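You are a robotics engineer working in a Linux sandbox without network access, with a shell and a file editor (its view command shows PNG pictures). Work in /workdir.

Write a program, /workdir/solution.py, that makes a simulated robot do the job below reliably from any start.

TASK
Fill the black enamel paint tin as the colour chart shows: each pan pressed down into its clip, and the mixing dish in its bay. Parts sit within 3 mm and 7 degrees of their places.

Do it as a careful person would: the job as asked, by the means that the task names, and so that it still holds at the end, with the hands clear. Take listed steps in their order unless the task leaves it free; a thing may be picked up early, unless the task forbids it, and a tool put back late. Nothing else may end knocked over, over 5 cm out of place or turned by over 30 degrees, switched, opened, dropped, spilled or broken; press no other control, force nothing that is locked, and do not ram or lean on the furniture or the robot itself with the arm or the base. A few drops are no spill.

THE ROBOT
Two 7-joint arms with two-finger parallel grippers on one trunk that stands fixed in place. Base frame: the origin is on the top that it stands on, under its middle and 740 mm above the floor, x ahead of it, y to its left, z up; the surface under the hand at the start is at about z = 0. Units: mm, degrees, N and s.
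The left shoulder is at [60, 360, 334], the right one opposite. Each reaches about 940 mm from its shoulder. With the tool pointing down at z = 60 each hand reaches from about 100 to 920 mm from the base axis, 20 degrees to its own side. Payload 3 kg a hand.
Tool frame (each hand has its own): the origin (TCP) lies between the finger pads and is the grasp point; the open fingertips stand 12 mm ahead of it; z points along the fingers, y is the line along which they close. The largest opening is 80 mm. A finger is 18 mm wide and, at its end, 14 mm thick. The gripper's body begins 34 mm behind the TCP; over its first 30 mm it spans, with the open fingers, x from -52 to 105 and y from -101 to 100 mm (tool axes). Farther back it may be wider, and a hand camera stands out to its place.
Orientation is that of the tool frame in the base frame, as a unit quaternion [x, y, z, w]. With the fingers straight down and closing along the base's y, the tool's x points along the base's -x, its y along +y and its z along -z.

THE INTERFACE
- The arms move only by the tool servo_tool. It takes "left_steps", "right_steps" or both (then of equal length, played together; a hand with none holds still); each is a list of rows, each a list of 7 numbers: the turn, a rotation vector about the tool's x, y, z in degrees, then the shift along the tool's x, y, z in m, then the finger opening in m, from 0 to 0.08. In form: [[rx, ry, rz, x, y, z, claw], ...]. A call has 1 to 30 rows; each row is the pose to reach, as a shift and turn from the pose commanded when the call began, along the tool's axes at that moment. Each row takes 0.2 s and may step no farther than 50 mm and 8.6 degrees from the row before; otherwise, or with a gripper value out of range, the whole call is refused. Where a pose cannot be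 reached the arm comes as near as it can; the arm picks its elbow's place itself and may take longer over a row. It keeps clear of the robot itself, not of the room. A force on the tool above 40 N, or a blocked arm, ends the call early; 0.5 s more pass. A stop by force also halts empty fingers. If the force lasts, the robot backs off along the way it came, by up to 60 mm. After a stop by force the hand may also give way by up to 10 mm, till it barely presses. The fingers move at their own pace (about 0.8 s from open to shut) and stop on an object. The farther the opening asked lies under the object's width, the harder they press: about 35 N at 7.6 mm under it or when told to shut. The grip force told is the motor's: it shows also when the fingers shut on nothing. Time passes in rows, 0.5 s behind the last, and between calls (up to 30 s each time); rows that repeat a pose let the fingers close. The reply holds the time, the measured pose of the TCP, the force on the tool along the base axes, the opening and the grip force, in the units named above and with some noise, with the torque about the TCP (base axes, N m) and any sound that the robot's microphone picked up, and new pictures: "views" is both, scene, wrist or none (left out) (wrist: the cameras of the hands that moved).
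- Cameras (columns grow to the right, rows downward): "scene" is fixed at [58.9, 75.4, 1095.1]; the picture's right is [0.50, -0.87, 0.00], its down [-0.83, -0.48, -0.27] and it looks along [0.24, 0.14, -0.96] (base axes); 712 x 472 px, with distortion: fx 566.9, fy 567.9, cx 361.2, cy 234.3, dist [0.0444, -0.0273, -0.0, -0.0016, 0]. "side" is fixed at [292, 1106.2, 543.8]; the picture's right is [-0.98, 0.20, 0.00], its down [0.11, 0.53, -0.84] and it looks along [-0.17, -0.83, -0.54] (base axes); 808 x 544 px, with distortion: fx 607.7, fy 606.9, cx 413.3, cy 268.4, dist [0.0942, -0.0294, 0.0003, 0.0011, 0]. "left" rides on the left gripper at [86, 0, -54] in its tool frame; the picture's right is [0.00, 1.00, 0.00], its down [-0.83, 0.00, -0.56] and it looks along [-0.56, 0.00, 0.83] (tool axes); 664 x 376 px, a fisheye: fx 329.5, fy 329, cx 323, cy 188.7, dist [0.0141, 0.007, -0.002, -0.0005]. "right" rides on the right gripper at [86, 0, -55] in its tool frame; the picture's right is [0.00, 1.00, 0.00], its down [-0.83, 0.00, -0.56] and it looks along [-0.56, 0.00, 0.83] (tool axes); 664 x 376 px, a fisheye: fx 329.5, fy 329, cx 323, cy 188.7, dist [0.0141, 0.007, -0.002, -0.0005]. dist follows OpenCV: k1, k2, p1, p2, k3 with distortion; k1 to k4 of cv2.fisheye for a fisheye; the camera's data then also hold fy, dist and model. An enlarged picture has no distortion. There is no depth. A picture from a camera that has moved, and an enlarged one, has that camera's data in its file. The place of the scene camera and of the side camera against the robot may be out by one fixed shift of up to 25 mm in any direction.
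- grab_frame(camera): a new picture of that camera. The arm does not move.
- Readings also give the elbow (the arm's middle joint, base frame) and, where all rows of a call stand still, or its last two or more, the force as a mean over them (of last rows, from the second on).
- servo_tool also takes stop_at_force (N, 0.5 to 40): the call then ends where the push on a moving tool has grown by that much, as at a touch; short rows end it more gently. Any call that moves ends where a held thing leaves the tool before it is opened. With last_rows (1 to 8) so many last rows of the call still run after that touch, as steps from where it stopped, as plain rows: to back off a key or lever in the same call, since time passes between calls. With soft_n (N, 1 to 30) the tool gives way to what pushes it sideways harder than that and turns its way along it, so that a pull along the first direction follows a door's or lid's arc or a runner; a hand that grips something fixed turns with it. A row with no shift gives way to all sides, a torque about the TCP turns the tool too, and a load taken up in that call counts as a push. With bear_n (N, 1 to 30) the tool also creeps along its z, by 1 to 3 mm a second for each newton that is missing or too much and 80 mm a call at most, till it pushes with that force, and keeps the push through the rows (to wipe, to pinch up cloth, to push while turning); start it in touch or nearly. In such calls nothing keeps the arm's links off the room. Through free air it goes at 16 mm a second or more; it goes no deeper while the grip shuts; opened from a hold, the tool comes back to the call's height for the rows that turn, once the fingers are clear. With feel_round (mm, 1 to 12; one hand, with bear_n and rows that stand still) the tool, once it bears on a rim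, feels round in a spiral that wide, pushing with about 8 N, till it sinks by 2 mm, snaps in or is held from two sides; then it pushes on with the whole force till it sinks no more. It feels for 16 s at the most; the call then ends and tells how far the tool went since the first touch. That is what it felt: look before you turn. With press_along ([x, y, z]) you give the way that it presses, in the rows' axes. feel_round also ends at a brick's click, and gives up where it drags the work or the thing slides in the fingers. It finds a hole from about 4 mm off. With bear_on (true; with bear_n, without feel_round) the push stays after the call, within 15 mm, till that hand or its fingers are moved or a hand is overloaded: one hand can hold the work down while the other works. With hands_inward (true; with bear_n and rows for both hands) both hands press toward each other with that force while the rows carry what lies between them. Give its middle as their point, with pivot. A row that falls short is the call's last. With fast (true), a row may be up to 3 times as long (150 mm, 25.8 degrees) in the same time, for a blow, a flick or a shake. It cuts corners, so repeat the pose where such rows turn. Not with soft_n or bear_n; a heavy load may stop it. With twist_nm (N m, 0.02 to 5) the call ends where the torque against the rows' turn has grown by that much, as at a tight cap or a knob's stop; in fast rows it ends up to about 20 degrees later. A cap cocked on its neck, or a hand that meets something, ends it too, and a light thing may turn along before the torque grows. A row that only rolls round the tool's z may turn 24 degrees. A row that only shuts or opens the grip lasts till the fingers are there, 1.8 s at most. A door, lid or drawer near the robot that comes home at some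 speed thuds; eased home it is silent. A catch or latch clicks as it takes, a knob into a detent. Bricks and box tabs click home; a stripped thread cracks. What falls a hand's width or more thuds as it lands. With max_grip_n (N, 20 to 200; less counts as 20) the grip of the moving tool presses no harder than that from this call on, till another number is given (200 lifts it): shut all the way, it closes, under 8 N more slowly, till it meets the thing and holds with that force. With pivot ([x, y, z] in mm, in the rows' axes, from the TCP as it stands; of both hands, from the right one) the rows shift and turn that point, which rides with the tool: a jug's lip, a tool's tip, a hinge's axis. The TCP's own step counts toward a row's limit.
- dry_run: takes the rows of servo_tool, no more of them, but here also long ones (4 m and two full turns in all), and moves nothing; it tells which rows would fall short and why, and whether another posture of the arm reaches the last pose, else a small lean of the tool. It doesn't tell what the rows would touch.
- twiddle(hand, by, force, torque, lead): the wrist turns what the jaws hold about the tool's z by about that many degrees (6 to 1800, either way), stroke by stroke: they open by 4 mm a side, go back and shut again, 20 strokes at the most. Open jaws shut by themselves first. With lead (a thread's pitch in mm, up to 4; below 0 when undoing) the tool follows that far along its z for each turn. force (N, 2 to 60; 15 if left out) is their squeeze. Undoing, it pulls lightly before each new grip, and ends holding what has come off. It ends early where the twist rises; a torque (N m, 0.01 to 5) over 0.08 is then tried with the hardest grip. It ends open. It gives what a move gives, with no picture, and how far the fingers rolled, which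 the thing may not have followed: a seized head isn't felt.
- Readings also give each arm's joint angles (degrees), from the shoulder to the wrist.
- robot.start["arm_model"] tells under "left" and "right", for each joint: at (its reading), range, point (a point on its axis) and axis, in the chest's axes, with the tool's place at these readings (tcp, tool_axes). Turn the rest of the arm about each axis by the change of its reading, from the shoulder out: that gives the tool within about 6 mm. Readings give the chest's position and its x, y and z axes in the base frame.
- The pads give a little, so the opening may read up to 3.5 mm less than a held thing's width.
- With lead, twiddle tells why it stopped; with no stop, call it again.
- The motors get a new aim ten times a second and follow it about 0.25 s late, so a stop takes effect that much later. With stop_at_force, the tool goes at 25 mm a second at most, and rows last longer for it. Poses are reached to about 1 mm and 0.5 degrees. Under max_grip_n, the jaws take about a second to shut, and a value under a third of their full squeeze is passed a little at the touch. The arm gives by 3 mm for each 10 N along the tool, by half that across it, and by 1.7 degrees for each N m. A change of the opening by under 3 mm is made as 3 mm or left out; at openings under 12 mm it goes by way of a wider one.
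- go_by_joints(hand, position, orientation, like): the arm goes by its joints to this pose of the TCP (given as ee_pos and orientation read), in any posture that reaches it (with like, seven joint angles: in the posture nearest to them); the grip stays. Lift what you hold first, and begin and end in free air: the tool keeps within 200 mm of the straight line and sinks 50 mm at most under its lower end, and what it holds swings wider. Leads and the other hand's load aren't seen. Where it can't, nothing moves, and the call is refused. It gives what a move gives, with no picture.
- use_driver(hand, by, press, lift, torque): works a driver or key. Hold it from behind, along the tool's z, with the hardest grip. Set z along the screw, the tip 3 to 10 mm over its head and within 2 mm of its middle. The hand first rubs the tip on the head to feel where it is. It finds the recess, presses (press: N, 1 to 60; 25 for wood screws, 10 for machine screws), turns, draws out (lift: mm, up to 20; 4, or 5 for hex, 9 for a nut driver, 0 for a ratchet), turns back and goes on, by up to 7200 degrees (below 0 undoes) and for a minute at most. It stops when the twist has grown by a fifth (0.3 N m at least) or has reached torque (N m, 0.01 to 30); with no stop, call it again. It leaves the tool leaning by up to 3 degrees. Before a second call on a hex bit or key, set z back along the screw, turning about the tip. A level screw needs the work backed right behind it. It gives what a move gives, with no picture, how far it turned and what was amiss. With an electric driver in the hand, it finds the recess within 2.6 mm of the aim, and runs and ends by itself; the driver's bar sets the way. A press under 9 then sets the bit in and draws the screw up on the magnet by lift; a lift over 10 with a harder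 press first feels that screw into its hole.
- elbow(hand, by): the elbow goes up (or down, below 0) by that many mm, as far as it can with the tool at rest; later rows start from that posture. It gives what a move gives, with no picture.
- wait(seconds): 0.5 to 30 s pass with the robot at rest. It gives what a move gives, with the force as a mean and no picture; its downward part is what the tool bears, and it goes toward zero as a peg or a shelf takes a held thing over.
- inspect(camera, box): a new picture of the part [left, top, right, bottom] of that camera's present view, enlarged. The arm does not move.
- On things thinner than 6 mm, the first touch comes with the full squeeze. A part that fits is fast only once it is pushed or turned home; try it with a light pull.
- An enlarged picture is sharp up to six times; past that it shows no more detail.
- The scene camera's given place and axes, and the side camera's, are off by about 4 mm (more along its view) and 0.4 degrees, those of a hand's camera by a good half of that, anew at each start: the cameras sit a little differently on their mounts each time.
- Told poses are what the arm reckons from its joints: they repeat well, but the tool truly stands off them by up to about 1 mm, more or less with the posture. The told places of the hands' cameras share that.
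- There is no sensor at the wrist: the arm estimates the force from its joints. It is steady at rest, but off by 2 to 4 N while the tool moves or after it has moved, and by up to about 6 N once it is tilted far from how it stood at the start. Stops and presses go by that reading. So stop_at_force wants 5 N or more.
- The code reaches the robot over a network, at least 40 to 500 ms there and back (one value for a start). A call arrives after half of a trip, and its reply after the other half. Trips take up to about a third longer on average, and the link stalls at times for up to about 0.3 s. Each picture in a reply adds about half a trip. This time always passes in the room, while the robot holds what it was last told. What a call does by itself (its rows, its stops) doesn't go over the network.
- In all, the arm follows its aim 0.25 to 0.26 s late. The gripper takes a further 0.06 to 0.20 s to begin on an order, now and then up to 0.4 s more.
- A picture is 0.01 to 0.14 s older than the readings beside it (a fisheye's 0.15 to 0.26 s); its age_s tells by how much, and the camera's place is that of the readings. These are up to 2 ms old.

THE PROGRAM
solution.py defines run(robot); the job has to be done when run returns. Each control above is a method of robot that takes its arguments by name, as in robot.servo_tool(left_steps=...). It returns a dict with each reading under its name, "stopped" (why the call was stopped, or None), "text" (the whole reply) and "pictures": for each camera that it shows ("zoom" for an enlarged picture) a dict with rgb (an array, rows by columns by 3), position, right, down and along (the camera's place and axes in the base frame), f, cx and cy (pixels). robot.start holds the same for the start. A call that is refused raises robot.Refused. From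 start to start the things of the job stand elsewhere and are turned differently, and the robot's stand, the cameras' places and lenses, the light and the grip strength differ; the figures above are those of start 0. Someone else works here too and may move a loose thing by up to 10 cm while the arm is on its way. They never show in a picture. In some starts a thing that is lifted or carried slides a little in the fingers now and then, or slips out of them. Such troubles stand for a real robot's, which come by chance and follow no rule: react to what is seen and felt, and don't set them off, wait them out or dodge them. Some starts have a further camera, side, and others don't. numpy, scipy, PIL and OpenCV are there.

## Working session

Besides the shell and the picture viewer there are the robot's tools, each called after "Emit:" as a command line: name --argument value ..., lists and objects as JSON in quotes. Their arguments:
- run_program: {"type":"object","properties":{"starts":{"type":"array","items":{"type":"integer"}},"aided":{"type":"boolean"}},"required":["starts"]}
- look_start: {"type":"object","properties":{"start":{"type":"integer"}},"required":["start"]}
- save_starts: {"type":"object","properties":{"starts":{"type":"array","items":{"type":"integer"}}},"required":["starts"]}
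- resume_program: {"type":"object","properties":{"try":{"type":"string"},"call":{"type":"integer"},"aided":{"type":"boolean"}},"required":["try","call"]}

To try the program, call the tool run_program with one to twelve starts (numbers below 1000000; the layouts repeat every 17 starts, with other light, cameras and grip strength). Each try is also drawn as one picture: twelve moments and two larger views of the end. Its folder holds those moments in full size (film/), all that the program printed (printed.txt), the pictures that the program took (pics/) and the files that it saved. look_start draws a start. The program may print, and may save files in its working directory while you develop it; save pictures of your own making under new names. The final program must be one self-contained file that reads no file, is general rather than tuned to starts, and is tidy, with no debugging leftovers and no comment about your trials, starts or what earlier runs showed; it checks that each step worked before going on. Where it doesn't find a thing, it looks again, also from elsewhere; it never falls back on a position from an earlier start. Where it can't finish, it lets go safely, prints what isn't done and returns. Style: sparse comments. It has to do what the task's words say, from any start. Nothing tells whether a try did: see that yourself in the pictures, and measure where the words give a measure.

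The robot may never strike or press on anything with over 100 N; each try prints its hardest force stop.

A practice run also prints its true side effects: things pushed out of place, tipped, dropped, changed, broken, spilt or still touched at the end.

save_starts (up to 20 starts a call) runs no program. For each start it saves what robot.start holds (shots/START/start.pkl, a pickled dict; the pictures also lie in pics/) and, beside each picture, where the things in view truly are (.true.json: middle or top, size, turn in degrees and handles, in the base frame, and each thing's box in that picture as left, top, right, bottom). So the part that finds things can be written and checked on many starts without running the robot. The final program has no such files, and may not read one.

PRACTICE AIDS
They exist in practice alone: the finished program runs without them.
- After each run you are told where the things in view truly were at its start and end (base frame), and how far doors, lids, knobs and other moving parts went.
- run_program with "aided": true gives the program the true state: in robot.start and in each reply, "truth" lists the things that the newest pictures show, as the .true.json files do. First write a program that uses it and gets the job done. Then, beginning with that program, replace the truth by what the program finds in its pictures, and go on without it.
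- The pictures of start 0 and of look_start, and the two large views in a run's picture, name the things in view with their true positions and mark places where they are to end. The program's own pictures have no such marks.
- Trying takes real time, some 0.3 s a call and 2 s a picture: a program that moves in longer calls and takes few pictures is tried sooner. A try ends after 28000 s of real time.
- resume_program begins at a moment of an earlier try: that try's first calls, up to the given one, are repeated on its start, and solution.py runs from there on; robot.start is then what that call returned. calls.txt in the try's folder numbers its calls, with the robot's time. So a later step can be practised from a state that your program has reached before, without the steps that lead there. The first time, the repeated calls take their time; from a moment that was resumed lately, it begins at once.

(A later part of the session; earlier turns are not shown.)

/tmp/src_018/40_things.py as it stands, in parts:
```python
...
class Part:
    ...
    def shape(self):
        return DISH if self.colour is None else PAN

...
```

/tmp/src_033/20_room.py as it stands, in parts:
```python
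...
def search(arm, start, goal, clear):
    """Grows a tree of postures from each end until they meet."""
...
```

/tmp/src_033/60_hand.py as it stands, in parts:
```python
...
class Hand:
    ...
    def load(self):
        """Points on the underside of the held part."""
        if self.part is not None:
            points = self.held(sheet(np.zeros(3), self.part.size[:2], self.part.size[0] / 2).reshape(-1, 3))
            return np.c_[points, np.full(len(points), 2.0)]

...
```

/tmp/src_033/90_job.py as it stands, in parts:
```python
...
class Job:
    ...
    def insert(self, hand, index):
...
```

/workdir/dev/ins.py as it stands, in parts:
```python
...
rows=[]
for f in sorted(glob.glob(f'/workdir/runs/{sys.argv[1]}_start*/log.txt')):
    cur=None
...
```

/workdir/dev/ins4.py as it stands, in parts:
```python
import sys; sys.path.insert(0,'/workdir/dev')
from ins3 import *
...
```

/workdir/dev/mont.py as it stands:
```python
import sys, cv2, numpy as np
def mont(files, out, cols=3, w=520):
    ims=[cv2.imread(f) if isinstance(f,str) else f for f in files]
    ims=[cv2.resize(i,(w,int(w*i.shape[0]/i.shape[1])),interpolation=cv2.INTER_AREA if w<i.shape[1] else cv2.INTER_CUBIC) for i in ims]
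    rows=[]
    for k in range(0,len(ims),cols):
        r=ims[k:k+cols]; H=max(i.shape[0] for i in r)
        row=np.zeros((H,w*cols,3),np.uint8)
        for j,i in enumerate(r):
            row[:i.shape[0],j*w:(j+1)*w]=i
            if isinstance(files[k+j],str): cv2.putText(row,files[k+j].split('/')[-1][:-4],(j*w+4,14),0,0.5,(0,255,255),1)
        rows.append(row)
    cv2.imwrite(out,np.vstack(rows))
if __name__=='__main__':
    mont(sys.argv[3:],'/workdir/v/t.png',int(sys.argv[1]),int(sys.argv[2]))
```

Emit:
run_program --starts '[153,154,172,173,158,160,161,162,181,182,184,169]'

```text
start 153: the program ran to its end; ended at 959 s after 568 calls; force stops 1, the hardest at 40 N; side effects: none; picture: runs/033_start153/film.png
truly, at the start (base frame, mm): black enamel paint tin middle [301.0, 264.0, 11.0], turned -97.0 degrees; lemon watercolour pan middle [371.0, 437.0, 6.0], turned -129.0 degrees; orange watercolour pan middle [387.0, 541.0, 6.0], turned 117.0 degrees; scarlet watercolour pan middle [348.0, 63.0, 12.0], turned -91.0 degrees; rose watercolour pan middle [382.0, 592.0, 6.0], turned -86.0 degrees; violet watercolour pan middle [226.0, -80.0, 12.0], turned -26.0 degrees; cobalt watercolour pan middle [174.0, -173.0, 6.0], turned -64.0 degrees; sky watercolour pan middle [448.0, 95.0, 6.0], turned -129.0 degrees; teal watercolour pan middle [108.0, 605.0, 6.0], turned -154.0 degrees; lime watercolour pan middle [236.0, 562.0, 12.0], turned -33.0 degrees; forest watercolour pan middle [537.0, -60.0, 6.0], turned -81.0 degrees; ochre watercolour pan middle [258.0, 679.0, 6.0], turned 36.0 degrees; sienna watercolour pan middle [422.0, 441.0, 6.0], turned -78.0 degrees; maroon watercolour pan middle [83.0, -21.0, 6.0], turned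 -144.0 degrees; grey watercolour pan middle [229.0, 507.0, 12.0], turned -160.0 degrees; black watercolour pan middle [270.0, -196.0, 6.0], turned -174.0 degrees
truly, at the end (base frame, mm): black enamel paint tin middle [302.0, 264.0, 11.0], turned -97.0 degrees; lemon watercolour pan middle [341.0, 369.0, 14.0], turned -97.0 degrees; orange watercolour pan middle [338.0, 346.0, 14.0], turned 83.0 degrees; scarlet watercolour pan middle [335.0, 324.0, 14.0], turned -97.0 degrees; rose watercolour pan middle [332.0, 301.0, 14.0], turned 83.0 degrees; violet watercolour pan middle [329.0, 280.0, 14.0], turned 83.0 degrees; cobalt watercolour pan middle [326.0, 257.0, 14.0], turned -97.0 degrees; sky watercolour pan middle [323.0, 235.0, 14.0], turned -97.0 degrees; teal watercolour pan middle [320.0, 212.0, 14.0], turned 83.0 degrees; lime watercolour pan middle [291.0, 375.0, 14.0], turned 83.0 degrees; forest watercolour pan middle [288.0, 352.0, 14.0], turned -97.0 degrees; ochre watercolour pan middle [285.0, 330.0, 14.0], turned 83.0 degrees; sienna watercolour pan middle [282.0, 308.0, 14.0], turned -97.0 degrees; maroon watercolour pan middle [279.0, 286.0, 14.0], turned 83.0 degrees; grey watercolour pan middle [276.0, 263.0, 14.0], turned 83.0 degrees; black watercolour pan middle [273.0, 241.0, 14.0], turned 83.0 degrees
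A step failed (the part is not where it was); looking again.
The tin is filled as the chart shows.

start 154: the program ran to its end; ended at 950 s after 671 calls; force stops 2, the hardest at 40 N; side effects: none; picture: runs/033_start154/film.png
truly, at the start (base frame, mm): black enamel paint tin middle [310.0, 163.0, 11.0], turned -87.0 degrees; lemon watercolour pan middle [239.0, 487.0, 12.0], turned 144.0 degrees; orange watercolour pan middle [325.0, 447.0, 6.0], turned -82.0 degrees; scarlet watercolour pan middle [324.0, -33.0, 12.0], turned 146.0 degrees; rose watercolour pan middle [387.0, 419.0, 6.0], turned 93.0 degrees; violet watercolour pan middle [338.0, -261.0, 6.0], turned -116.0 degrees; cobalt watercolour pan middle [260.0, -268.0, 6.0], turned 32.0 degrees; sky watercolour pan middle [537.0, -36.0, 6.0], turned -130.0 degrees; teal watercolour pan middle [360.0, 569.0, 6.0], turned -137.0 degrees; lime watercolour pan middle [177.0, 396.0, 12.0], turned -26.0 degrees; forest watercolour pan middle [232.0, -128.0, 12.0], turned 17.0 degrees; ochre watercolour pan middle [236.0, 435.0, 12.0], turned -61.0 degrees; sienna watercolour pan middle [335.0, 402.0, 6.0], turned 79.0 degrees; maroon watercolour pan middle [122.0, 54.0, 6.0], turned -56.0 degrees; grey watercolour pan middle [196.0, 240.0, 6.0], turned -109.0 degrees; black watercolour pan middle [158.0, -205.0, 6.0], turned -12.0 degrees
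truly, at the end (base frame, mm): black enamel paint tin middle [311.0, 163.0, 11.0], turned -88.0 degrees; lemon watercolour pan middle [331.0, 272.0, 14.0], turned 92.0 degrees; orange watercolour pan middle [332.0, 250.0, 14.0], turned 92.0 degrees; scarlet watercolour pan middle [333.0, 228.0, 14.0], turned 92.0 degrees; rose watercolour pan middle [334.0, 204.0, 14.0], turned -88.0 degrees; violet watercolour pan middle [335.0, 183.0, 14.0], turned -88.0 degrees; cobalt watercolour pan middle [336.0, 160.0, 14.0], turned 92.0 degrees; sky watercolour pan middle [337.0, 138.0, 14.0], turned -88.0 degrees; teal watercolour pan middle [338.0, 115.0, 14.0], turned -88.0 degrees; lime watercolour pan middle [281.0, 271.0, 14.0], turned -88.0 degrees; forest watercolour pan middle [282.0, 248.0, 14.0], turned 92.0 degrees; ochre watercolour pan middle [283.0, 225.0, 14.0], turned -88.0 degrees; sienna watercolour pan middle [284.0, 203.0, 14.0], turned 92.0 degrees; maroon watercolour pan middle [285.0, 181.0, 14.0], turned 92.0 degrees; grey watercolour pan middle [286.0, 158.0, 14.0], turned -88.0 degrees; black watercolour pan middle [287.0, 135.0, 14.0], turned -88.0 degrees
A step failed (there is no room for the fingers); looking again.
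A step failed (the fingers did not close on the part); looking again.
A step failed (there is no room for the fingers); looking again.
The tin is filled as the chart shows.

start 172: the program ran to its end; ended at 971 s after 599 calls; force stops 0; side effects: none; picture: runs/033_start172/film.png
truly, at the start (base frame, mm): black enamel paint tin middle [273.0, 160.0, 11.0], turned -89.0 degrees; lemon watercolour pan middle [401.0, 548.0, 6.0], turned 1.0 degrees; orange watercolour pan middle [76.0, 468.0, 6.0], turned -76.0 degrees; scarlet watercolour pan middle [263.0, -131.0, 12.0], turned 26.0 degrees; rose watercolour pan middle [236.0, 499.0, 12.0], turned -103.0 degrees; violet watercolour pan middle [84.0, 104.0, 6.0], turned -73.0 degrees; cobalt watercolour pan middle [288.0, -55.0, 12.0], turned 151.0 degrees; sky watercolour pan middle [246.0, -23.0, 12.0], turned -95.0 degrees; teal watercolour pan middle [158.0, 102.0, 6.0], turned 9.0 degrees; lime watercolour pan middle [408.0, 342.0, 6.0], turned -137.0 degrees; forest watercolour pan middle [79.0, 36.0, 6.0], turned 87.0 degrees; ochre watercolour pan middle [113.0, 237.0, 6.0], turned -6.0 degrees; sienna watercolour pan middle [408.0, 400.0, 6.0], turned -10.0 degrees; maroon watercolour pan middle [180.0, -224.0, 6.0], turned -166.0 degrees; grey watercolour pan middle [305.0, 568.0, 6.0], turned -79.0 degrees; black watercolour pan middle [85.0, -49.0, 6.0], turned -37.0 degrees
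truly, at the end (base frame, mm): black enamel paint tin middle [274.0, 160.0, 11.0], turned -89.0 degrees; lemon watercolour pan middle [297.0, 269.0, 14.0], turned -89.0 degrees; orange watercolour pan middle [297.0, 246.0, 14.0], turned 91.0 degrees; scarlet watercolour pan middle [298.0, 223.0, 14.0], turned 91.0 degrees; rose watercolour pan middle [298.0, 201.0, 14.0], turned 91.0 degrees; violet watercolour pan middle [298.0, 179.0, 14.0], turned -89.0 degrees; cobalt watercolour pan middle [299.0, 156.0, 14.0], turned 91.0 degrees; sky watercolour pan middle [299.0, 134.0, 14.0], turned -89.0 degrees; teal watercolour pan middle [300.0, 111.0, 14.0], turned -89.0 degrees; lime watercolour pan middle [247.0, 268.0, 14.0], turned -89.0 degrees; forest watercolour pan middle [247.0, 246.0, 14.0], turned 91.0 degrees; ochre watercolour pan middle [247.0, 223.0, 14.0], turned 91.0 degrees; sienna watercolour pan middle [248.0, 201.0, 14.0], turned -89.0 degrees; maroon watercolour pan middle [248.0, 177.0, 14.0], turned 91.0 degrees; grey watercolour pan middle [249.0, 156.0, 14.0], turned -89.0 degrees; black watercolour pan middle [249.0, 133.0, 14.0], turned -89.0 degrees
The tin is filled as the chart shows.

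start 173: the program ran to its end; ended at 1104 s after 618 calls; force stops 1, the hardest at 58 N; side effects: none; picture: runs/033_start173/film.png
truly, at the start (base frame, mm): black enamel paint tin middle [314.0, 67.0, 11.0], turned -168.0 degrees; lemon watercolour pan middle [449.0, 229.0, 6.0], turned -123.0 degrees; orange watercolour pan middle [441.0, 460.0, 6.0], turned -3.0 degrees; scarlet watercolour pan middle [315.0, -328.0, 6.0], turned -34.0 degrees; rose watercolour pan middle [513.0, 351.0, 6.0], turned -62.0 degrees; violet watercolour pan middle [440.0, -179.0, 6.0], turned 8.0 degrees; cobalt watercolour pan middle [404.0, -318.0, 6.0], turned -113.0 degrees; sky watercolour pan middle [296.0, -238.0, 12.0], turned -29.0 degrees; teal watercolour pan middle [251.0, 334.0, 12.0], turned 70.0 degrees; lime watercolour pan middle [164.0, 442.0, 6.0], turned -43.0 degrees; forest watercolour pan middle [293.0, -161.0, 12.0], turned -167.0 degrees; ochre watercolour pan middle [265.0, 489.0, 6.0], turned 80.0 degrees; sienna watercolour pan middle [351.0, 348.0, 12.0], turned -10.0 degrees; maroon watercolour pan middle [108.0, -103.0, 6.0], turned -152.0 degrees; grey watercolour pan middle [189.0, 387.0, 6.0], turned 140.0 degrees; black watercolour pan middle [169.0, -69.0, 6.0], turned 42.0 degrees
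truly, at the end (base frame, mm): black enamel paint tin middle [315.0, 67.0, 11.0], turned -168.0 degrees; lemon watercolour pan middle [426.0, 66.0, 14.0], turned -168.0 degrees; orange watercolour pan middle [404.0, 61.0, 14.0], turned 12.0 degrees; scarlet watercolour pan middle [382.0, 56.0, 14.0], turned 12.0 degrees; rose watercolour pan middle [361.0, 51.0, 14.0], turned -168.0 degrees; violet watercolour pan middle [338.0, 46.0, 14.0], turned 12.0 degrees; cobalt watercolour pan middle [317.0, 41.0, 14.0], turned -168.0 degrees; sky watercolour pan middle [295.0, 37.0, 14.0], turned 12.0 degrees; teal watercolour pan middle [273.0, 32.0, 14.0], turned 12.0 degrees; lime watercolour pan middle [415.0, 115.0, 14.0], turned -168.0 degrees; forest watercolour pan middle [393.0, 110.0, 14.0], turned 12.0 degrees; ochre watercolour pan middle [372.0, 105.0, 14.0], turned 12.0 degrees; sienna watercolour pan middle [350.0, 100.0, 14.0], turned 12.0 degrees; maroon watercolour pan middle [327.0, 95.0, 14.0], turned -168.0 degrees; grey watercolour pan middle [305.0, 90.0, 14.0], turned -168.0 degrees; black watercolour pan middle [284.0, 86.0, 14.0], turned -168.0 degrees
A step failed (there is no room for the fingers); looking again.
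A step failed (the part is not where it was); looking again.
The tin is filled as the chart shows.

start 158: the program ran to its end; ended at 924 s after 593 calls; force stops 0; side effects: none; picture: runs/033_start158/film.png
truly, at the start (base frame, mm): black enamel paint tin middle [307.0, 157.0, 11.0], turned -85.0 degrees; lemon watercolour pan middle [460.0, 550.0, 6.0], turned 39.0 degrees; orange watercolour pan middle [169.0, 29.0, 6.0], turned 165.0 degrees; scarlet watercolour pan middle [25.0, -151.0, 6.0], turned -169.0 degrees; rose watercolour pan middle [404.0, 591.0, 6.0], turned 164.0 degrees; violet watercolour pan middle [297.0, -129.0, 12.0], turned 177.0 degrees; cobalt watercolour pan middle [288.0, -29.0, 12.0], turned 144.0 degrees; sky watercolour pan middle [221.0, -271.0, 6.0], turned -91.0 degrees; teal watercolour pan middle [180.0, 543.0, 6.0], turned -143.0 degrees; lime watercolour pan middle [435.0, 368.0, 6.0], turned 114.0 degrees; forest watercolour pan middle [467.0, -22.0, 6.0], turned 158.0 degrees; ochre watercolour pan middle [448.0, 425.0, 6.0], turned 40.0 degrees; sienna watercolour pan middle [330.0, 353.0, 12.0], turned 160.0 degrees; maroon watercolour pan middle [475.0, -232.0, 6.0], turned -44.0 degrees; grey watercolour pan middle [185.0, 314.0, 6.0], turned 167.0 degrees; black watercolour pan middle [177.0, -226.0, 6.0], turned -78.0 degrees
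truly, at the end (base frame, mm): black enamel paint tin middle [307.0, 157.0, 11.0], turned -85.0 degrees; lemon watercolour pan middle [322.0, 268.0, 14.0], turned 95.0 degrees; orange watercolour pan middle [324.0, 245.0, 14.0], turned 95.0 degrees; scarlet watercolour pan middle [326.0, 223.0, 14.0], turned 95.0 degrees; rose watercolour pan middle [328.0, 201.0, 14.0], turned -85.0 degrees; violet watercolour pan middle [330.0, 178.0, 14.0], turned 95.0 degrees; cobalt watercolour pan middle [332.0, 156.0, 14.0], turned 95.0 degrees; sky watercolour pan middle [334.0, 133.0, 14.0], turned 95.0 degrees; teal watercolour pan middle [336.0, 111.0, 14.0], turned 95.0 degrees; lime watercolour pan middle [272.0, 264.0, 14.0], turned 95.0 degrees; forest watercolour pan middle [274.0, 241.0, 14.0], turned -85.0 degrees; ochre watercolour pan middle [276.0, 218.0, 14.0], turned -85.0 degrees; sienna watercolour pan middle [278.0, 196.0, 14.0], turned 95.0 degrees; maroon watercolour pan middle [280.0, 173.0, 14.0], turned 95.0 degrees; grey watercolour pan middle [282.0, 151.0, 14.0], turned 95.0 degrees; black watercolour pan middle [284.0, 129.0, 14.0], turned 95.0 degrees
A step failed (there is no room for the fingers); looking again.
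A step failed (the part is not where it was); looking again.
A step failed (the left arm was stopped: stopped (left hand): the held thing left the tool; the commanded pose is now the measured one); looking again.
A step failed (there is no room for the fingers); looking again.
The tin is filled as the chart shows.

start 160: the program ran to its end; ended at 872 s after 605 calls; force stops 1, the hardest at 40 N; side effects: none; picture: runs/033_start160/film.png
truly, at the start (base frame, mm): black enamel paint tin middle [214.0, -3.0, 11.0], turned 9.0 degrees; lemon watercolour pan middle [368.0, 274.0, 6.0], turned 128.0 degrees; orange watercolour pan middle [241.0, 410.0, 12.0], turned -83.0 degrees; scarlet watercolour pan middle [436.0, -53.0, 6.0], turned 173.0 degrees; rose watercolour pan middle [296.0, 286.0, 12.0], turned -118.0 degrees; violet watercolour pan middle [425.0, 10.0, 6.0], turned -39.0 degrees; cobalt watercolour pan middle [269.0, -127.0, 12.0], turned 122.0 degrees; sky watercolour pan middle [46.0, -152.0, 6.0], turned 24.0 degrees; teal watercolour pan middle [368.0, 375.0, 6.0], turned 72.0 degrees; lime watercolour pan middle [354.0, 199.0, 6.0], turned 86.0 degrees; forest watercolour pan middle [400.0, -334.0, 6.0], turned -7.0 degrees; ochre watercolour pan middle [390.0, 87.0, 6.0], turned 145.0 degrees; sienna watercolour pan middle [383.0, 148.0, 6.0], turned 90.0 degrees; maroon watercolour pan middle [172.0, -119.0, 6.0], turned -91.0 degrees; grey watercolour pan middle [296.0, 382.0, 12.0], turned -159.0 degrees; black watercolour pan middle [381.0, -184.0, 12.0], turned -113.0 degrees
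truly, at the end (base frame, mm): black enamel paint tin middle [214.0, -3.0, 11.0], turned 9.0 degrees; lemon watercolour pan middle [103.0, 4.0, 14.0], turned 9.0 degrees; orange watercolour pan middle [125.0, 8.0, 14.0], turned 9.0 degrees; scarlet watercolour pan middle [148.0, 12.0, 14.0], turned 9.0 degrees; rose watercolour pan middle [170.0, 15.0, 14.0], turned 9.0 degrees; violet watercolour pan middle [191.0, 19.0, 14.0], turned 9.0 degrees; cobalt watercolour pan middle [213.0, 23.0, 14.0], turned -171.0 degrees; sky watercolour pan middle [236.0, 27.0, 14.0], turned 9.0 degrees; teal watercolour pan middle [258.0, 30.0, 14.0], turned 9.0 degrees; lime watercolour pan middle [111.0, -45.0, 14.0], turned -171.0 degrees; forest watercolour pan middle [133.0, -42.0, 14.0], turned -171.0 degrees; ochre watercolour pan middle [156.0, -38.0, 14.0], turned 9.0 degrees; sienna watercolour pan middle [178.0, -34.0, 14.0], turned 9.0 degrees; maroon watercolour pan middle [200.0, -30.0, 14.0], turned 9.0 degrees; grey watercolour pan middle [221.0, -27.0, 14.0], turned -171.0 degrees; black watercolour pan middle [244.0, -23.0, 14.0], turned -171.0 degrees
The tin is filled as the chart shows.

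start 161: the program ran to its end; ended at 1055 s after 597 calls; force stops 0; side effects: none; picture: runs/033_start161/film.png
truly, at the start (base frame, mm): black enamel paint tin middle [270.0, 160.0, 11.0], turned -90.0 degrees; lemon watercolour pan middle [307.0, 476.0, 12.0], turned 116.0 degrees; orange watercolour pan middle [406.0, 407.0, 6.0], turned -41.0 degrees; scarlet watercolour pan middle [273.0, -153.0, 12.0], turned 125.0 degrees; rose watercolour pan middle [180.0, 508.0, 6.0], turned -121.0 degrees; violet watercolour pan middle [428.0, -256.0, 6.0], turned -67.0 degrees; cobalt watercolour pan middle [168.0, -232.0, 6.0], turned 180.0 degrees; sky watercolour pan middle [116.0, 0.0, 6.0], turned 132.0 degrees; teal watercolour pan middle [378.0, 461.0, 6.0], turned -166.0 degrees; lime watercolour pan middle [380.0, 552.0, 6.0], turned 11.0 degrees; forest watercolour pan middle [375.0, -108.0, 12.0], turned -167.0 degrees; ochre watercolour pan middle [74.0, 212.0, 6.0], turned -126.0 degrees; sienna watercolour pan middle [254.0, 576.0, 6.0], turned 26.0 degrees; maroon watercolour pan middle [136.0, 88.0, 6.0], turned 179.0 degrees; grey watercolour pan middle [405.0, 332.0, 6.0], turned -144.0 degrees; black watercolour pan middle [306.0, -94.0, 12.0], turned -41.0 degrees
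truly, at the end (base frame, mm): black enamel paint tin middle [270.0, 160.0, 11.0], turned -90.0 degrees; lemon watercolour pan middle [295.0, 269.0, 14.0], turned 90.0 degrees; orange watercolour pan middle [295.0, 247.0, 14.0], turned 90.0 degrees; scarlet watercolour pan middle [295.0, 224.0, 14.0], turned 90.0 degrees; rose watercolour pan middle [295.0, 201.0, 14.0], turned 90.0 degrees; violet watercolour pan middle [295.0, 178.0, 14.0], turned -90.0 degrees; cobalt watercolour pan middle [295.0, 156.0, 14.0], turned 90.0 degrees; sky watercolour pan middle [295.0, 134.0, 14.0], turned 90.0 degrees; teal watercolour pan middle [295.0, 111.0, 14.0], turned 90.0 degrees; lime watercolour pan middle [245.0, 269.0, 14.0], turned -90.0 degrees; forest watercolour pan middle [245.0, 246.0, 14.0], turned -90.0 degrees; ochre watercolour pan middle [245.0, 223.0, 14.0], turned -90.0 degrees; sienna watercolour pan middle [245.0, 202.0, 14.0], turned 90.0 degrees; maroon watercolour pan middle [245.0, 179.0, 14.0], turned -90.0 degrees; grey watercolour pan middle [245.0, 157.0, 14.0], turned -90.0 degrees; black watercolour pan middle [245.0, 134.0, 14.0], turned -90.0 degrees
The tin is filled as the chart shows.

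start 162: the program ran to its end; ended at 766 s after 528 calls; force stops 0; side effects: none; picture: runs/033_start162/film.png
truly, at the start (base frame, mm): black enamel paint tin middle [309.0, 264.0, 11.0], turned -91.0 degrees; lemon watercolour pan middle [294.0, 507.0, 12.0], turned 6.0 degrees; orange watercolour pan middle [269.0, 679.0, 6.0], turned 164.0 degrees; scarlet watercolour pan middle [229.0, 29.0, 12.0], turned 82.0 degrees; rose watercolour pan middle [191.0, 218.0, 6.0], turned -121.0 degrees; violet watercolour pan middle [100.0, 106.0, 6.0], turned 95.0 degrees; cobalt watercolour pan middle [315.0, -1.0, 12.0], turned -153.0 degrees; sky watercolour pan middle [93.0, 8.0, 6.0], turned 28.0 degrees; teal watercolour pan middle [380.0, 515.0, 6.0], turned -33.0 degrees; lime watercolour pan middle [375.0, 447.0, 6.0], turned 13.0 degrees; forest watercolour pan middle [473.0, 66.0, 6.0], turned 29.0 degrees; ochre watercolour pan middle [480.0, 658.0, 6.0], turned -85.0 degrees; sienna watercolour pan middle [211.0, 523.0, 12.0], turned -15.0 degrees; maroon watercolour pan middle [400.0, -25.0, 12.0], turned 56.0 degrees; grey watercolour pan middle [298.0, 598.0, 12.0], turned 16.0 degrees; black watercolour pan middle [230.0, -24.0, 12.0], turned 169.0 degrees
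truly, at the end (base frame, mm): black enamel paint tin middle [310.0, 264.0, 11.0], turned -91.0 degrees; lemon watercolour pan middle [336.0, 372.0, 14.0], turned 89.0 degrees; orange watercolour pan middle [336.0, 350.0, 14.0], turned 89.0 degrees; scarlet watercolour pan middle [335.0, 328.0, 14.0], turned 89.0 degrees; rose watercolour pan middle [335.0, 305.0, 14.0], turned -91.0 degrees; violet watercolour pan middle [335.0, 283.0, 14.0], turned 89.0 degrees; cobalt watercolour pan middle [335.0, 260.0, 14.0], turned 89.0 degrees; sky watercolour pan middle [334.0, 238.0, 14.0], turned -91.0 degrees; teal watercolour pan middle [334.0, 215.0, 14.0], turned -91.0 degrees; lime watercolour pan middle [286.0, 373.0, 14.0], turned 89.0 degrees; forest watercolour pan middle [285.0, 351.0, 14.0], turned 89.0 degrees; ochre watercolour pan middle [285.0, 329.0, 14.0], turned -91.0 degrees; sienna watercolour pan middle [285.0, 305.0, 14.0], turned -91.0 degrees; maroon watercolour pan middle [285.0, 283.0, 14.0], turned 89.0 degrees; grey watercolour pan middle [285.0, 260.0, 14.0], turned -91.0 degrees; black watercolour pan middle [284.0, 238.0, 14.0], turned -91.0 degrees
A step failed (there is no room for the fingers); looking again.
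The tin is filled as the chart shows.

start 181: the program ran to its end; ended at 821 s after 589 calls; force stops 0; side effects: none; picture: runs/033_start181/film.png
truly, at the start (base frame, mm): black enamel paint tin middle [295.0, 62.0, 11.0], turned -92.0 degrees; lemon watercolour pan middle [139.0, 433.0, 6.0], turned -9.0 degrees; orange watercolour pan middle [466.0, 318.0, 6.0], turned -41.0 degrees; scarlet watercolour pan middle [344.0, -287.0, 12.0], turned -18.0 degrees; rose watercolour pan middle [387.0, 304.0, 6.0], turned 131.0 degrees; violet watercolour pan middle [442.0, -172.0, 6.0], turned 31.0 degrees; cobalt watercolour pan middle [249.0, -221.0, 12.0], turned 28.0 degrees; sky watercolour pan middle [300.0, -367.0, 6.0], turned 139.0 degrees; teal watercolour pan middle [247.0, 323.0, 12.0], turned -13.0 degrees; lime watercolour pan middle [269.0, 477.0, 6.0], turned 129.0 degrees; forest watercolour pan middle [181.0, 110.0, 6.0], turned 122.0 degrees; ochre watercolour pan middle [279.0, 248.0, 12.0], turned -94.0 degrees; sienna watercolour pan middle [78.0, 141.0, 6.0], turned 118.0 degrees; maroon watercolour pan middle [453.0, -107.0, 6.0], turned 78.0 degrees; grey watercolour pan middle [391.0, 249.0, 6.0], turned 150.0 degrees; black watercolour pan middle [225.0, -406.0, 6.0], turned -5.0 degrees
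truly, at the end (base frame, mm): black enamel paint tin middle [295.0, 62.0, 11.0], turned -92.0 degrees; lemon watercolour pan middle [324.0, 170.0, 14.0], turned -92.0 degrees; orange watercolour pan middle [323.0, 147.0, 14.0], turned -92.0 degrees; scarlet watercolour pan middle [322.0, 124.0, 14.0], turned -92.0 degrees; rose watercolour pan middle [321.0, 101.0, 14.0], turned 88.0 degrees; violet watercolour pan middle [320.0, 79.0, 14.0], turned 88.0 degrees; cobalt watercolour pan middle [320.0, 56.0, 14.0], turned 88.0 degrees; sky watercolour pan middle [319.0, 35.0, 14.0], turned 88.0 degrees; teal watercolour pan middle [318.0, 12.0, 14.0], turned -92.0 degrees; lime watercolour pan middle [273.0, 171.0, 14.0], turned 88.0 degrees; forest watercolour pan middle [273.0, 148.0, 14.0], turned 88.0 degrees; ochre watercolour pan middle [272.0, 126.0, 14.0], turned -92.0 degrees; sienna watercolour pan middle [271.0, 104.0, 14.0], turned 88.0 degrees; maroon watercolour pan middle [270.0, 82.0, 14.0], turned 88.0 degrees; grey watercolour pan middle [270.0, 58.0, 14.0], turned 88.0 degrees; black watercolour pan middle [269.0, 36.0, 14.0], turned -92.0 degrees
A step failed (there is no way to get there); looking again.
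The tin is filled as the chart shows.

start 182: the program ran to its end; ended at 908 s after 590 calls; force stops 1, the hardest at 40 N; side effects: none; picture: runs/033_start182/film.png
truly, at the start (base frame, mm): black enamel paint tin middle [279.0, 264.0, 11.0], turned -84.0 degrees; lemon watercolour pan middle [171.0, 357.0, 6.0], turned -160.0 degrees; orange watercolour pan middle [225.0, 457.0, 12.0], turned -15.0 degrees; scarlet watercolour pan middle [76.0, -63.0, 6.0], turned 154.0 degrees; rose watercolour pan middle [79.0, 637.0, 6.0], turned 52.0 degrees; violet watercolour pan middle [482.0, 69.0, 6.0], turned 24.0 degrees; cobalt watercolour pan middle [346.0, -174.0, 6.0], turned -91.0 degrees; sky watercolour pan middle [197.0, -164.0, 6.0], turned -10.0 degrees; teal watercolour pan middle [390.0, 556.0, 6.0], turned -2.0 degrees; lime watercolour pan middle [238.0, 556.0, 12.0], turned -35.0 degrees; forest watercolour pan middle [36.0, 231.0, 6.0], turned 82.0 degrees; ochre watercolour pan middle [321.0, 464.0, 12.0], turned -13.0 degrees; sienna watercolour pan middle [294.0, 691.0, 6.0], turned 100.0 degrees; maroon watercolour pan middle [526.0, 87.0, 6.0], turned 178.0 degrees; grey watercolour pan middle [374.0, 628.0, 6.0], turned 171.0 degrees; black watercolour pan middle [275.0, -199.0, 6.0], turned -78.0 degrees
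truly, at the end (base frame, mm): black enamel paint tin middle [279.0, 264.0, 11.0], turned -84.0 degrees; lemon watercolour pan middle [291.0, 374.0, 14.0], turned 96.0 degrees; orange watercolour pan middle [294.0, 352.0, 14.0], turned -84.0 degrees; scarlet watercolour pan middle [296.0, 329.0, 14.0], turned 96.0 degrees; rose watercolour pan middle [299.0, 307.0, 14.0], turned -84.0 degrees; violet watercolour pan middle [301.0, 286.0, 14.0], turned 96.0 degrees; cobalt watercolour pan middle [304.0, 262.0, 14.0], turned 96.0 degrees; sky watercolour pan middle [306.0, 240.0, 14.0], turned 96.0 degrees; teal watercolour pan middle [309.0, 218.0, 14.0], turned -84.0 degrees; lime watercolour pan middle [241.0, 369.0, 14.0], turned -84.0 degrees; forest watercolour pan middle [244.0, 346.0, 14.0], turned -84.0 degrees; ochre watercolour pan middle [246.0, 324.0, 14.0], turned -84.0 degrees; sienna watercolour pan middle [249.0, 302.0, 14.0], turned -84.0 degrees; maroon watercolour pan middle [251.0, 280.0, 14.0], turned 96.0 degrees; grey watercolour pan middle [254.0, 257.0, 14.0], turned 96.0 degrees; black watercolour pan middle [257.0, 234.0, 14.0], turned 96.0 degrees
A step failed (there is no room for the fingers); looking again.
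The tin is filled as the chart shows.

start 184: the program ran to its end; ended at 1110 s after 618 calls; force stops 0; side effects: none; picture: runs/033_start184/film.png
truly, at the start (base frame, mm): black enamel paint tin middle [292.0, 357.0, 11.0], turned -78.0 degrees; lemon watercolour pan middle [164.0, 286.0, 6.0], turned 176.0 degrees; orange watercolour pan middle [393.0, 590.0, 6.0], turned -109.0 degrees; scarlet watercolour pan middle [444.0, 129.0, 6.0], turned 1.0 degrees; rose watercolour pan middle [394.0, 541.0, 6.0], turned -81.0 degrees; violet watercolour pan middle [574.0, 79.0, 6.0], turned -54.0 degrees; cobalt watercolour pan middle [277.0, -37.0, 6.0], turned -8.0 degrees; sky watercolour pan middle [326.0, 31.0, 12.0], turned -112.0 degrees; teal watercolour pan middle [353.0, 763.0, 6.0], turned 18.0 degrees; lime watercolour pan middle [130.0, 544.0, 6.0], turned -82.0 degrees; forest watercolour pan middle [336.0, 177.0, 12.0], turned 75.0 degrees; ochre watercolour pan middle [431.0, 648.0, 6.0], turned 140.0 degrees; sienna watercolour pan middle [322.0, 632.0, 12.0], turned -164.0 degrees; maroon watercolour pan middle [246.0, 163.0, 12.0], turned -101.0 degrees; grey watercolour pan middle [22.0, 696.0, 6.0], turned -84.0 degrees; black watercolour pan middle [401.0, -50.0, 6.0], turned -123.0 degrees
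truly, at the end (base frame, mm): black enamel paint tin middle [292.0, 357.0, 11.0], turned -78.0 degrees; lemon watercolour pan middle [293.0, 469.0, 14.0], turned 102.0 degrees; orange watercolour pan middle [298.0, 447.0, 14.0], turned 102.0 degrees; scarlet watercolour pan middle [303.0, 424.0, 14.0], turned -78.0 degrees; rose watercolour pan middle [308.0, 403.0, 14.0], turned -78.0 degrees; violet watercolour pan middle [312.0, 381.0, 14.0], turned -78.0 degrees; cobalt watercolour pan middle [317.0, 359.0, 14.0], turned 102.0 degrees; sky watercolour pan middle [322.0, 338.0, 14.0], turned 102.0 degrees; teal watercolour pan middle [327.0, 315.0, 15.0], turned 102.0 degrees; lime watercolour pan middle [244.0, 458.0, 14.0], turned -78.0 degrees; forest watercolour pan middle [249.0, 436.0, 14.0], turned -78.0 degrees; ochre watercolour pan middle [254.0, 414.0, 14.0], turned -78.0 degrees; sienna watercolour pan middle [259.0, 393.0, 14.0], turned -78.0 degrees; maroon watercolour pan middle [264.0, 370.0, 14.0], turned 102.0 degrees; grey watercolour pan middle [268.0, 349.0, 14.0], turned 102.0 degrees; black watercolour pan middle [273.0, 327.0, 14.0], turned -78.0 degrees
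A step failed (there is no way to get there); looking again.
The tin is filled as the chart shows.

start 169: the program ran to its end; ended at 824 s after 549 calls; force stops 0; side effects: none; picture: runs/033_start169/film.png
truly, at the start (base frame, mm): black enamel paint tin middle [361.0, 123.0, 11.0], turned -3.0 degrees; lemon watercolour pan middle [217.0, 337.0, 12.0], turned -116.0 degrees; orange watercolour pan middle [330.0, 586.0, 6.0], turned 25.0 degrees; scarlet watercolour pan middle [270.0, -178.0, 12.0], turned 7.0 degrees; rose watercolour pan middle [472.0, 387.0, 6.0], turned 9.0 degrees; violet watercolour pan middle [409.0, -261.0, 6.0], turned -46.0 degrees; cobalt watercolour pan middle [350.0, -299.0, 6.0], turned -147.0 degrees; sky watercolour pan middle [459.0, -37.0, 6.0], turned 71.0 degrees; teal watercolour pan middle [371.0, 357.0, 6.0], turned 101.0 degrees; lime watercolour pan middle [261.0, 384.0, 12.0], turned -121.0 degrees; forest watercolour pan middle [101.0, -194.0, 6.0], turned -144.0 degrees; ochre watercolour pan middle [397.0, 493.0, 6.0], turned 121.0 degrees; sienna watercolour pan middle [254.0, 545.0, 6.0], turned -105.0 degrees; maroon watercolour pan middle [103.0, 56.0, 6.0], turned -158.0 degrees; grey watercolour pan middle [229.0, 491.0, 6.0], turned 116.0 degrees; black watercolour pan middle [268.0, -104.0, 12.0], turned -3.0 degrees
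truly, at the end (base frame, mm): black enamel paint tin middle [361.0, 124.0, 11.0], turned -3.0 degrees; lemon watercolour pan middle [254.0, 154.0, 14.0], turned 177.0 degrees; orange watercolour pan middle [277.0, 153.0, 14.0], turned 177.0 degrees; scarlet watercolour pan middle [300.0, 152.0, 14.0], turned -3.0 degrees; rose watercolour pan middle [322.0, 151.0, 14.0], turned -3.0 degrees; violet watercolour pan middle [344.0, 150.0, 14.0], turned 177.0 degrees; cobalt watercolour pan middle [366.0, 149.0, 14.0], turned 177.0 degrees; sky watercolour pan middle [389.0, 147.0, 14.0], turned 177.0 degrees; teal watercolour pan middle [412.0, 146.0, 14.0], turned 177.0 degrees; lime watercolour pan middle [252.0, 104.0, 14.0], turned 177.0 degrees; forest watercolour pan middle [274.0, 103.0, 14.0], turned 177.0 degrees; ochre watercolour pan middle [297.0, 102.0, 14.0], turned 177.0 degrees; sienna watercolour pan middle [319.0, 101.0, 14.0], turned 177.0 degrees; maroon watercolour pan middle [342.0, 100.0, 14.0], turned 177.0 degrees; grey watercolour pan middle [364.0, 98.0, 14.0], turned -3.0 degrees; black watercolour pan middle [387.0, 97.0, 14.0], turned -3.0 degrees
The tin is filled as the chart shows.
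```

```bash
cd /workdir; cat > dev/final2.py <<'EOF'
# final2.py RUN : last zoom of each try (final builds)
import sys,glob,cv2,re; sys.path.insert(0,'/workdir/dev')
from mont import mont
ims=[]
for d in sorted(glob.glob(f'/workdir/runs/{sys.argv[1]}_start*')):
    f=max(glob.glob(d+'/pics/*_zoom.png'),key=lambda f:int(f.split('/')[-1].split('_')[0]))
    im=cv2.resize(cv2.imread(f),(664,664)); cv2.putText(im,d.split('start')[1],(4,36),0,1.2,(0,0,255),3); ims.append(im)
mont(ims,'/workdir/v/t.png',4,440)
EOF
python3 dev/final2.py 033; ls runs/033_start184/pics | wc -l; cat $(ls runs/033_start184/pics/*zoom.json | tail -1)
```

```text
236
{"position": [310.9, 355.5, 310.6], "right": [0.8659, -0.5002, -0.0027], "down": [-0.4919, -0.8524, 0.1775], "along": [-0.0911, -0.1523, -0.9841], "f": 581.5, "cx": 333.2, "cy": 443.7, "age_s": 0.218}
```

View /workdir/v/t.png

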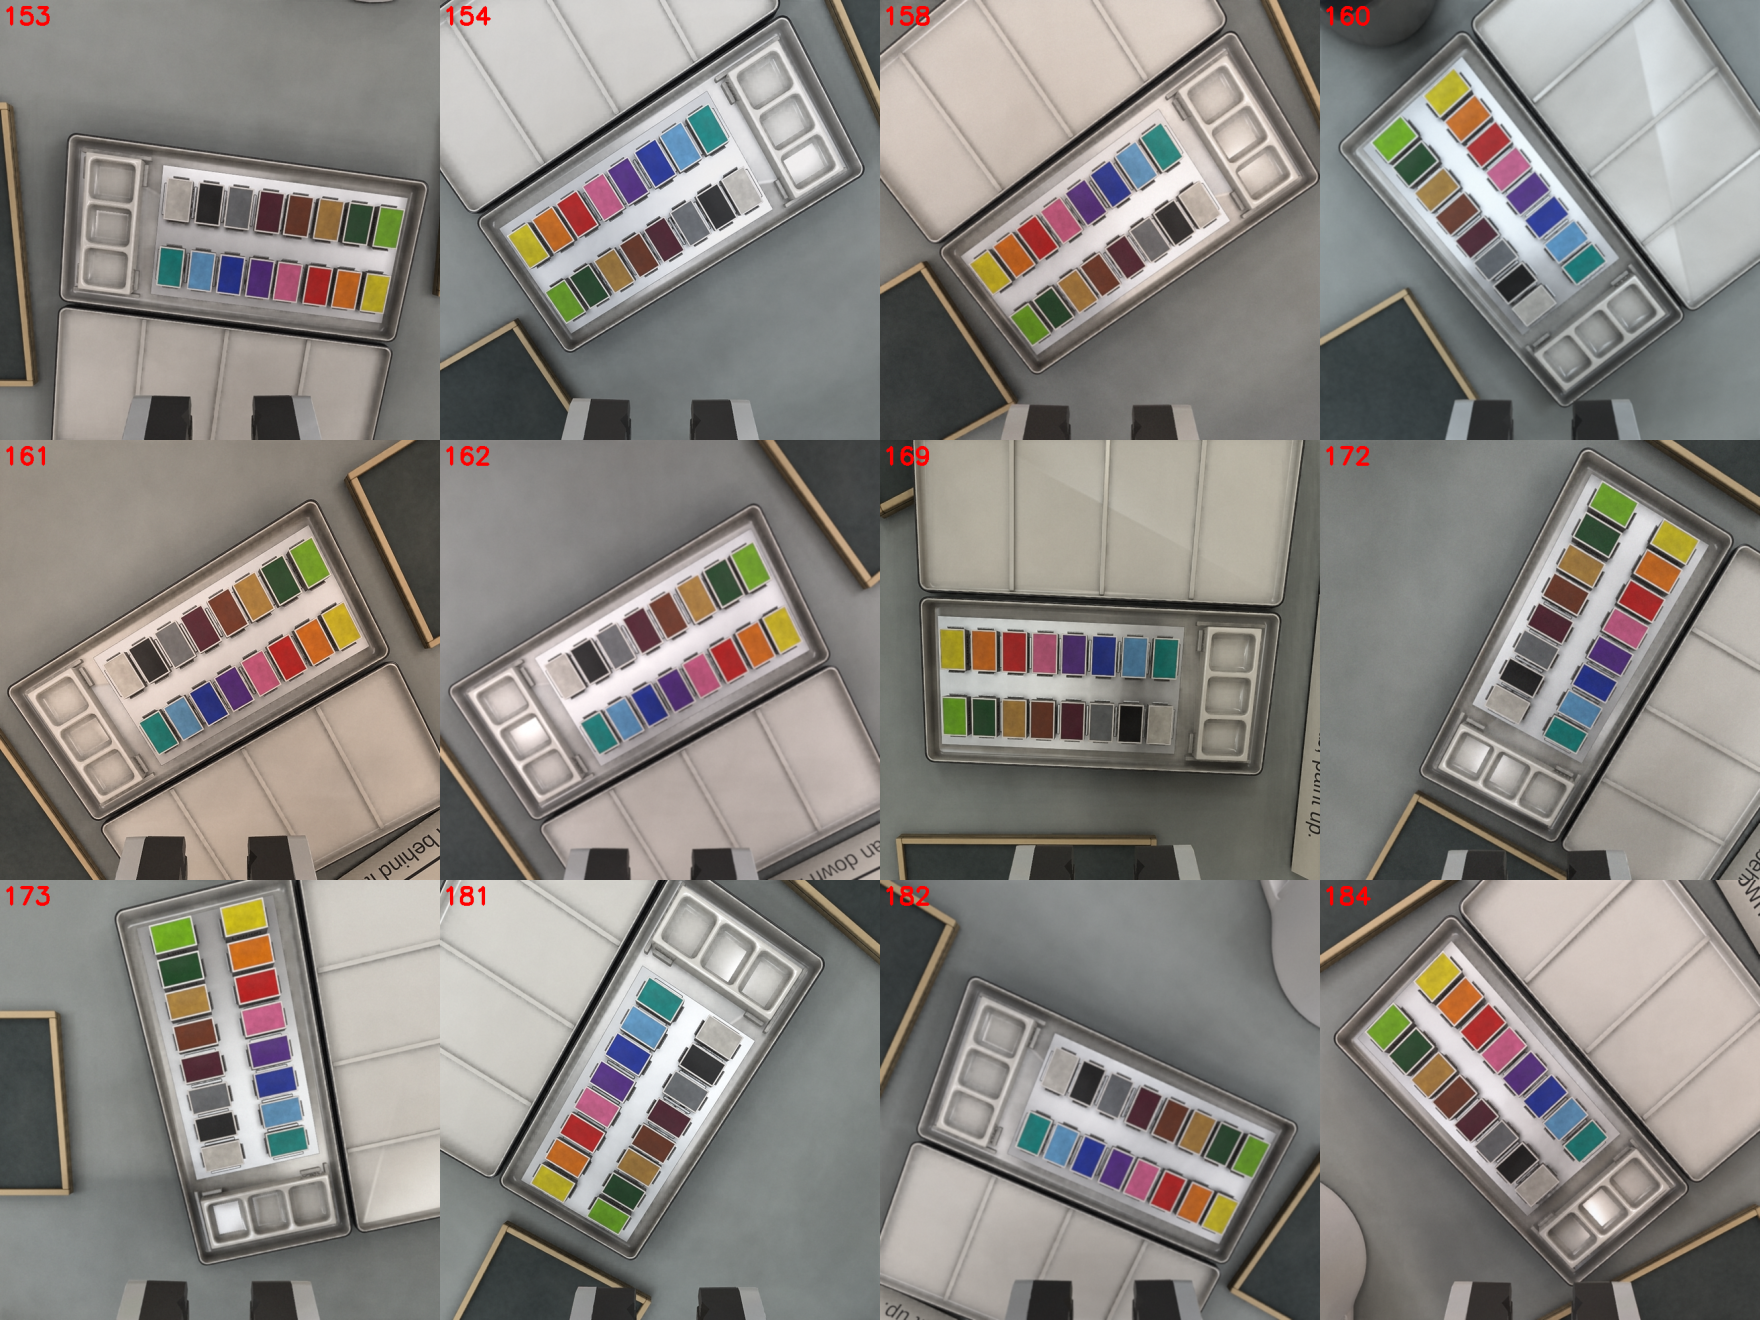

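```bash
cd /workdir && cat > dev/crop2.py <<'EOF'
import sys,glob,cv2,json,numpy as np; sys.path.insert(0,'/workdir/dev')
from mont import mont
p=np.array(eval(sys.argv[2]),float); h=float(sys.argv[3]); c=[]
for f in glob.glob(f'/workdir/runs/{sys.argv[1]}/pics/*_zoom.json'):
    j=json.load(open(f)); d=np.array([j['right'],j['down'],j['along']])@(p-j['position'])
    if d[2]<20: continue
    u=np.array([j['cx'],j['cy']])+j['f']*d[:2]/d[2]; im=cv2.imread(f[:-4]+'png'); s=j['f']/d[2]
    if (u>8*s).all() and (u<np.array(im.shape[1::-1])-8*s).all() and s>2.5: c.append((int(f.split('/')[-1].split('_')[0]),im,u,s*h))
ims=[]
for k,im,u,r in sorted(c,key=lambda a:a[0])[-9:]:
    M=np.array([[200/r,0,200-u[0]*200/r],[0,200/r,200-u[1]*200/r]]); im=cv2.warpAffine(im,M,(400,400),flags=cv2.INTER_CUBIC); cv2.putText(im,str(k),(4,24),0,.8,(0,255,255),2); ims.append(im)
mont(ims,'/workdir/v/t.png',3,400)
EOF
python3 dev/crop2.py 033_start184 "325,322,18" 32
```

```text
(no output)
```

View /workdir/v/t.png

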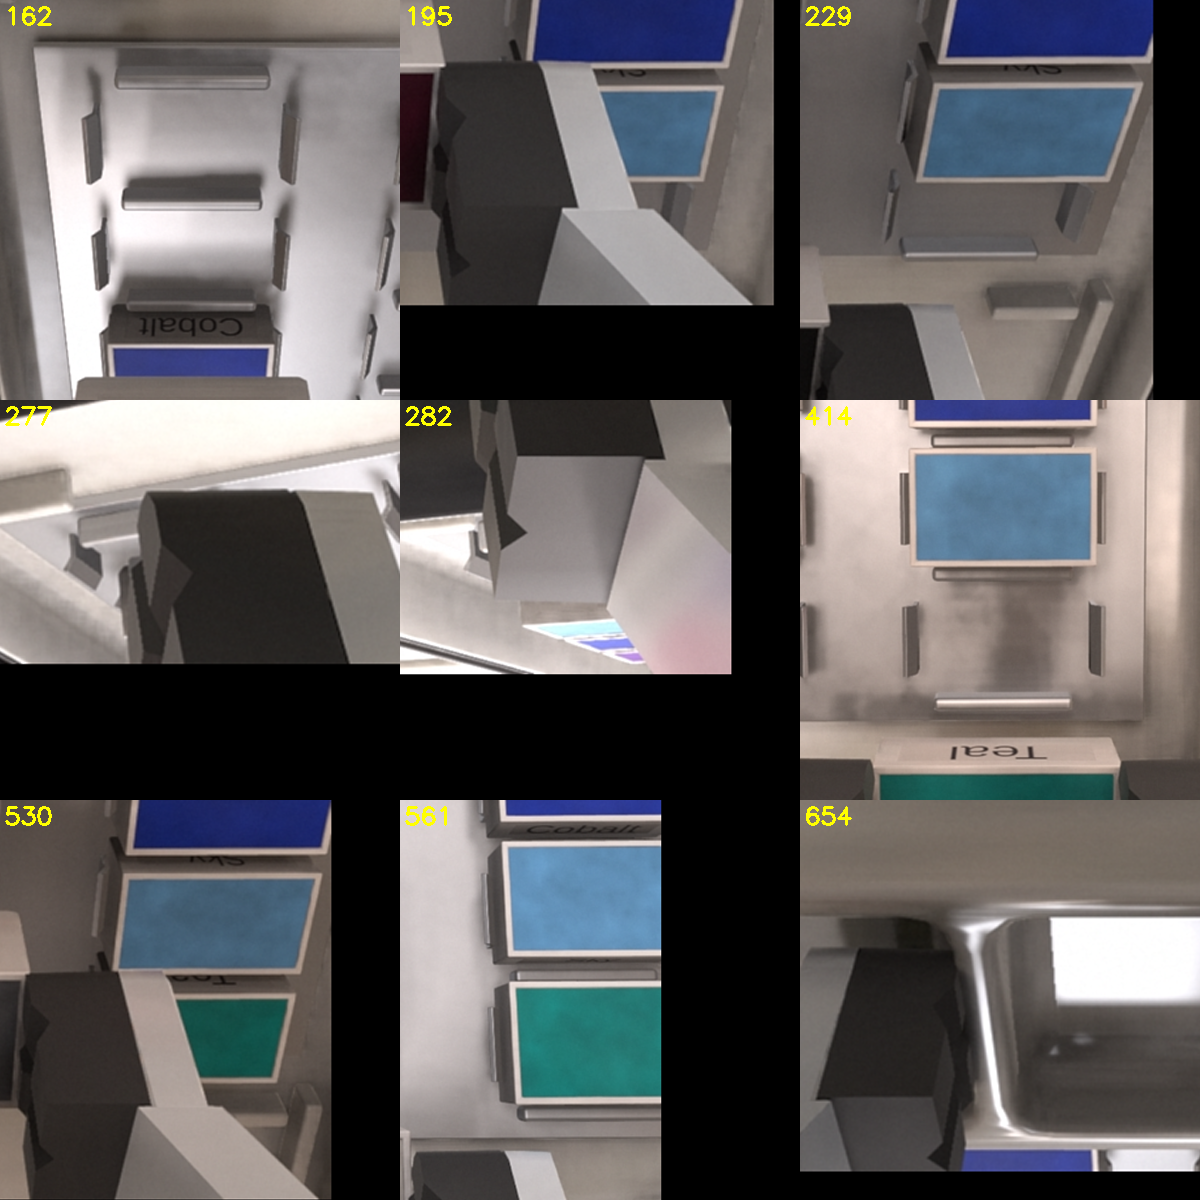

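```bash
cd /workdir && cat > dev/spikes.py <<'EOF'
import sys,re,glob,collections as C
n=C.Counter(); ev=C.defaultdict(list)
for run in sys.argv[1].split(','):
  for f in sorted(glob.glob(f'/workdir/runs/{run}_start*/log.txt')):
    L=open(f).read().split('\n'); key=None
    for i,l in enumerate(L):
        if l.startswith('=='):
            m=re.search(r'spin=(-?\d+), lean=(-?\d+)',l)
            key=(l.split()[1],'dish' if l.split()[2]=='16' else 'pan',int(m[1])%180,int(m[2])) if m else ('other',)
            if key[0]!='direct': key=key[:1]
            n[key]+=1
        elif m:=re.search(r'limit at (\d+) N',l):
            w=float(re.search(r' w (\S+)',l)[1]); ev[key].append(f"{m[1]}{'g' if w>20 else 'p' if L[i+1].startswith('press') else 'b'}")
for k in sorted(n): 
    if n[k]>8 or ev[k]: print(k,n[k],' '.join(ev[k]))
EOF
python3 dev/spikes.py 025,028,030,032; echo; python3 dev/spikes.py 017,018,019,020,021
```

```text
('direct', 'dish', 0, 0) 24 
('direct', 'dish', 0, 10) 27 
('direct', 'pan', 0, -20) 72 40p 52g 44g
('direct', 'pan', 0, -10) 26 40b 40p
('direct', 'pan', 0, 0) 201 41g 47p 40g 40g
('direct', 'pan', 0, 10) 273 40p 40b 40b 51p 40b 40p 40b 40b 40b 40p 40b 40p 40p
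('direct', 'pan', 0, 20) 35 40b
('direct', 'pan', 0, 30) 69 40b 40p
('direct', 'pan', 0, 40) 79 40p
('direct', 'pan', 0, 45) 55 
('slide',) 40 40b
('stage',) 106 

('direct', 'dish', 0, 0) 14 
('direct', 'dish', 0, 10) 14 
('direct', 'pan', 0, -20) 27 40g
('direct', 'pan', 0, -10) 12 46g
('direct', 'pan', 0, 0) 104 52g 41g
('direct', 'pan', 0, 10) 133 40g 49g
('direct', 'pan', 0, 20) 16 
('direct', 'pan', 0, 30) 36 40b
('direct', 'pan', 0, 40) 49 40b
('direct', 'pan', 0, 45) 15 
('direct', 'pan', 0, 50) 14 40g
('slide',) 23 
('stage',) 61 40b
```

```bash
cd /workdir && cmp solution.py /tmp/final_033.py && echo same; python3 -c "print([(n,n%17) for n in (1007,20418,3321,47113,5150,61234,7789,88012,90210,123457,345679,777001)])"
```

```text
same
[(1007, 4), (20418, 1), (3321, 6), (47113, 6), (5150, 16), (61234, 0), (7789, 3), (88012, 3), (90210, 8), (123457, 3), (345679, 1), (777001, 16)]
```

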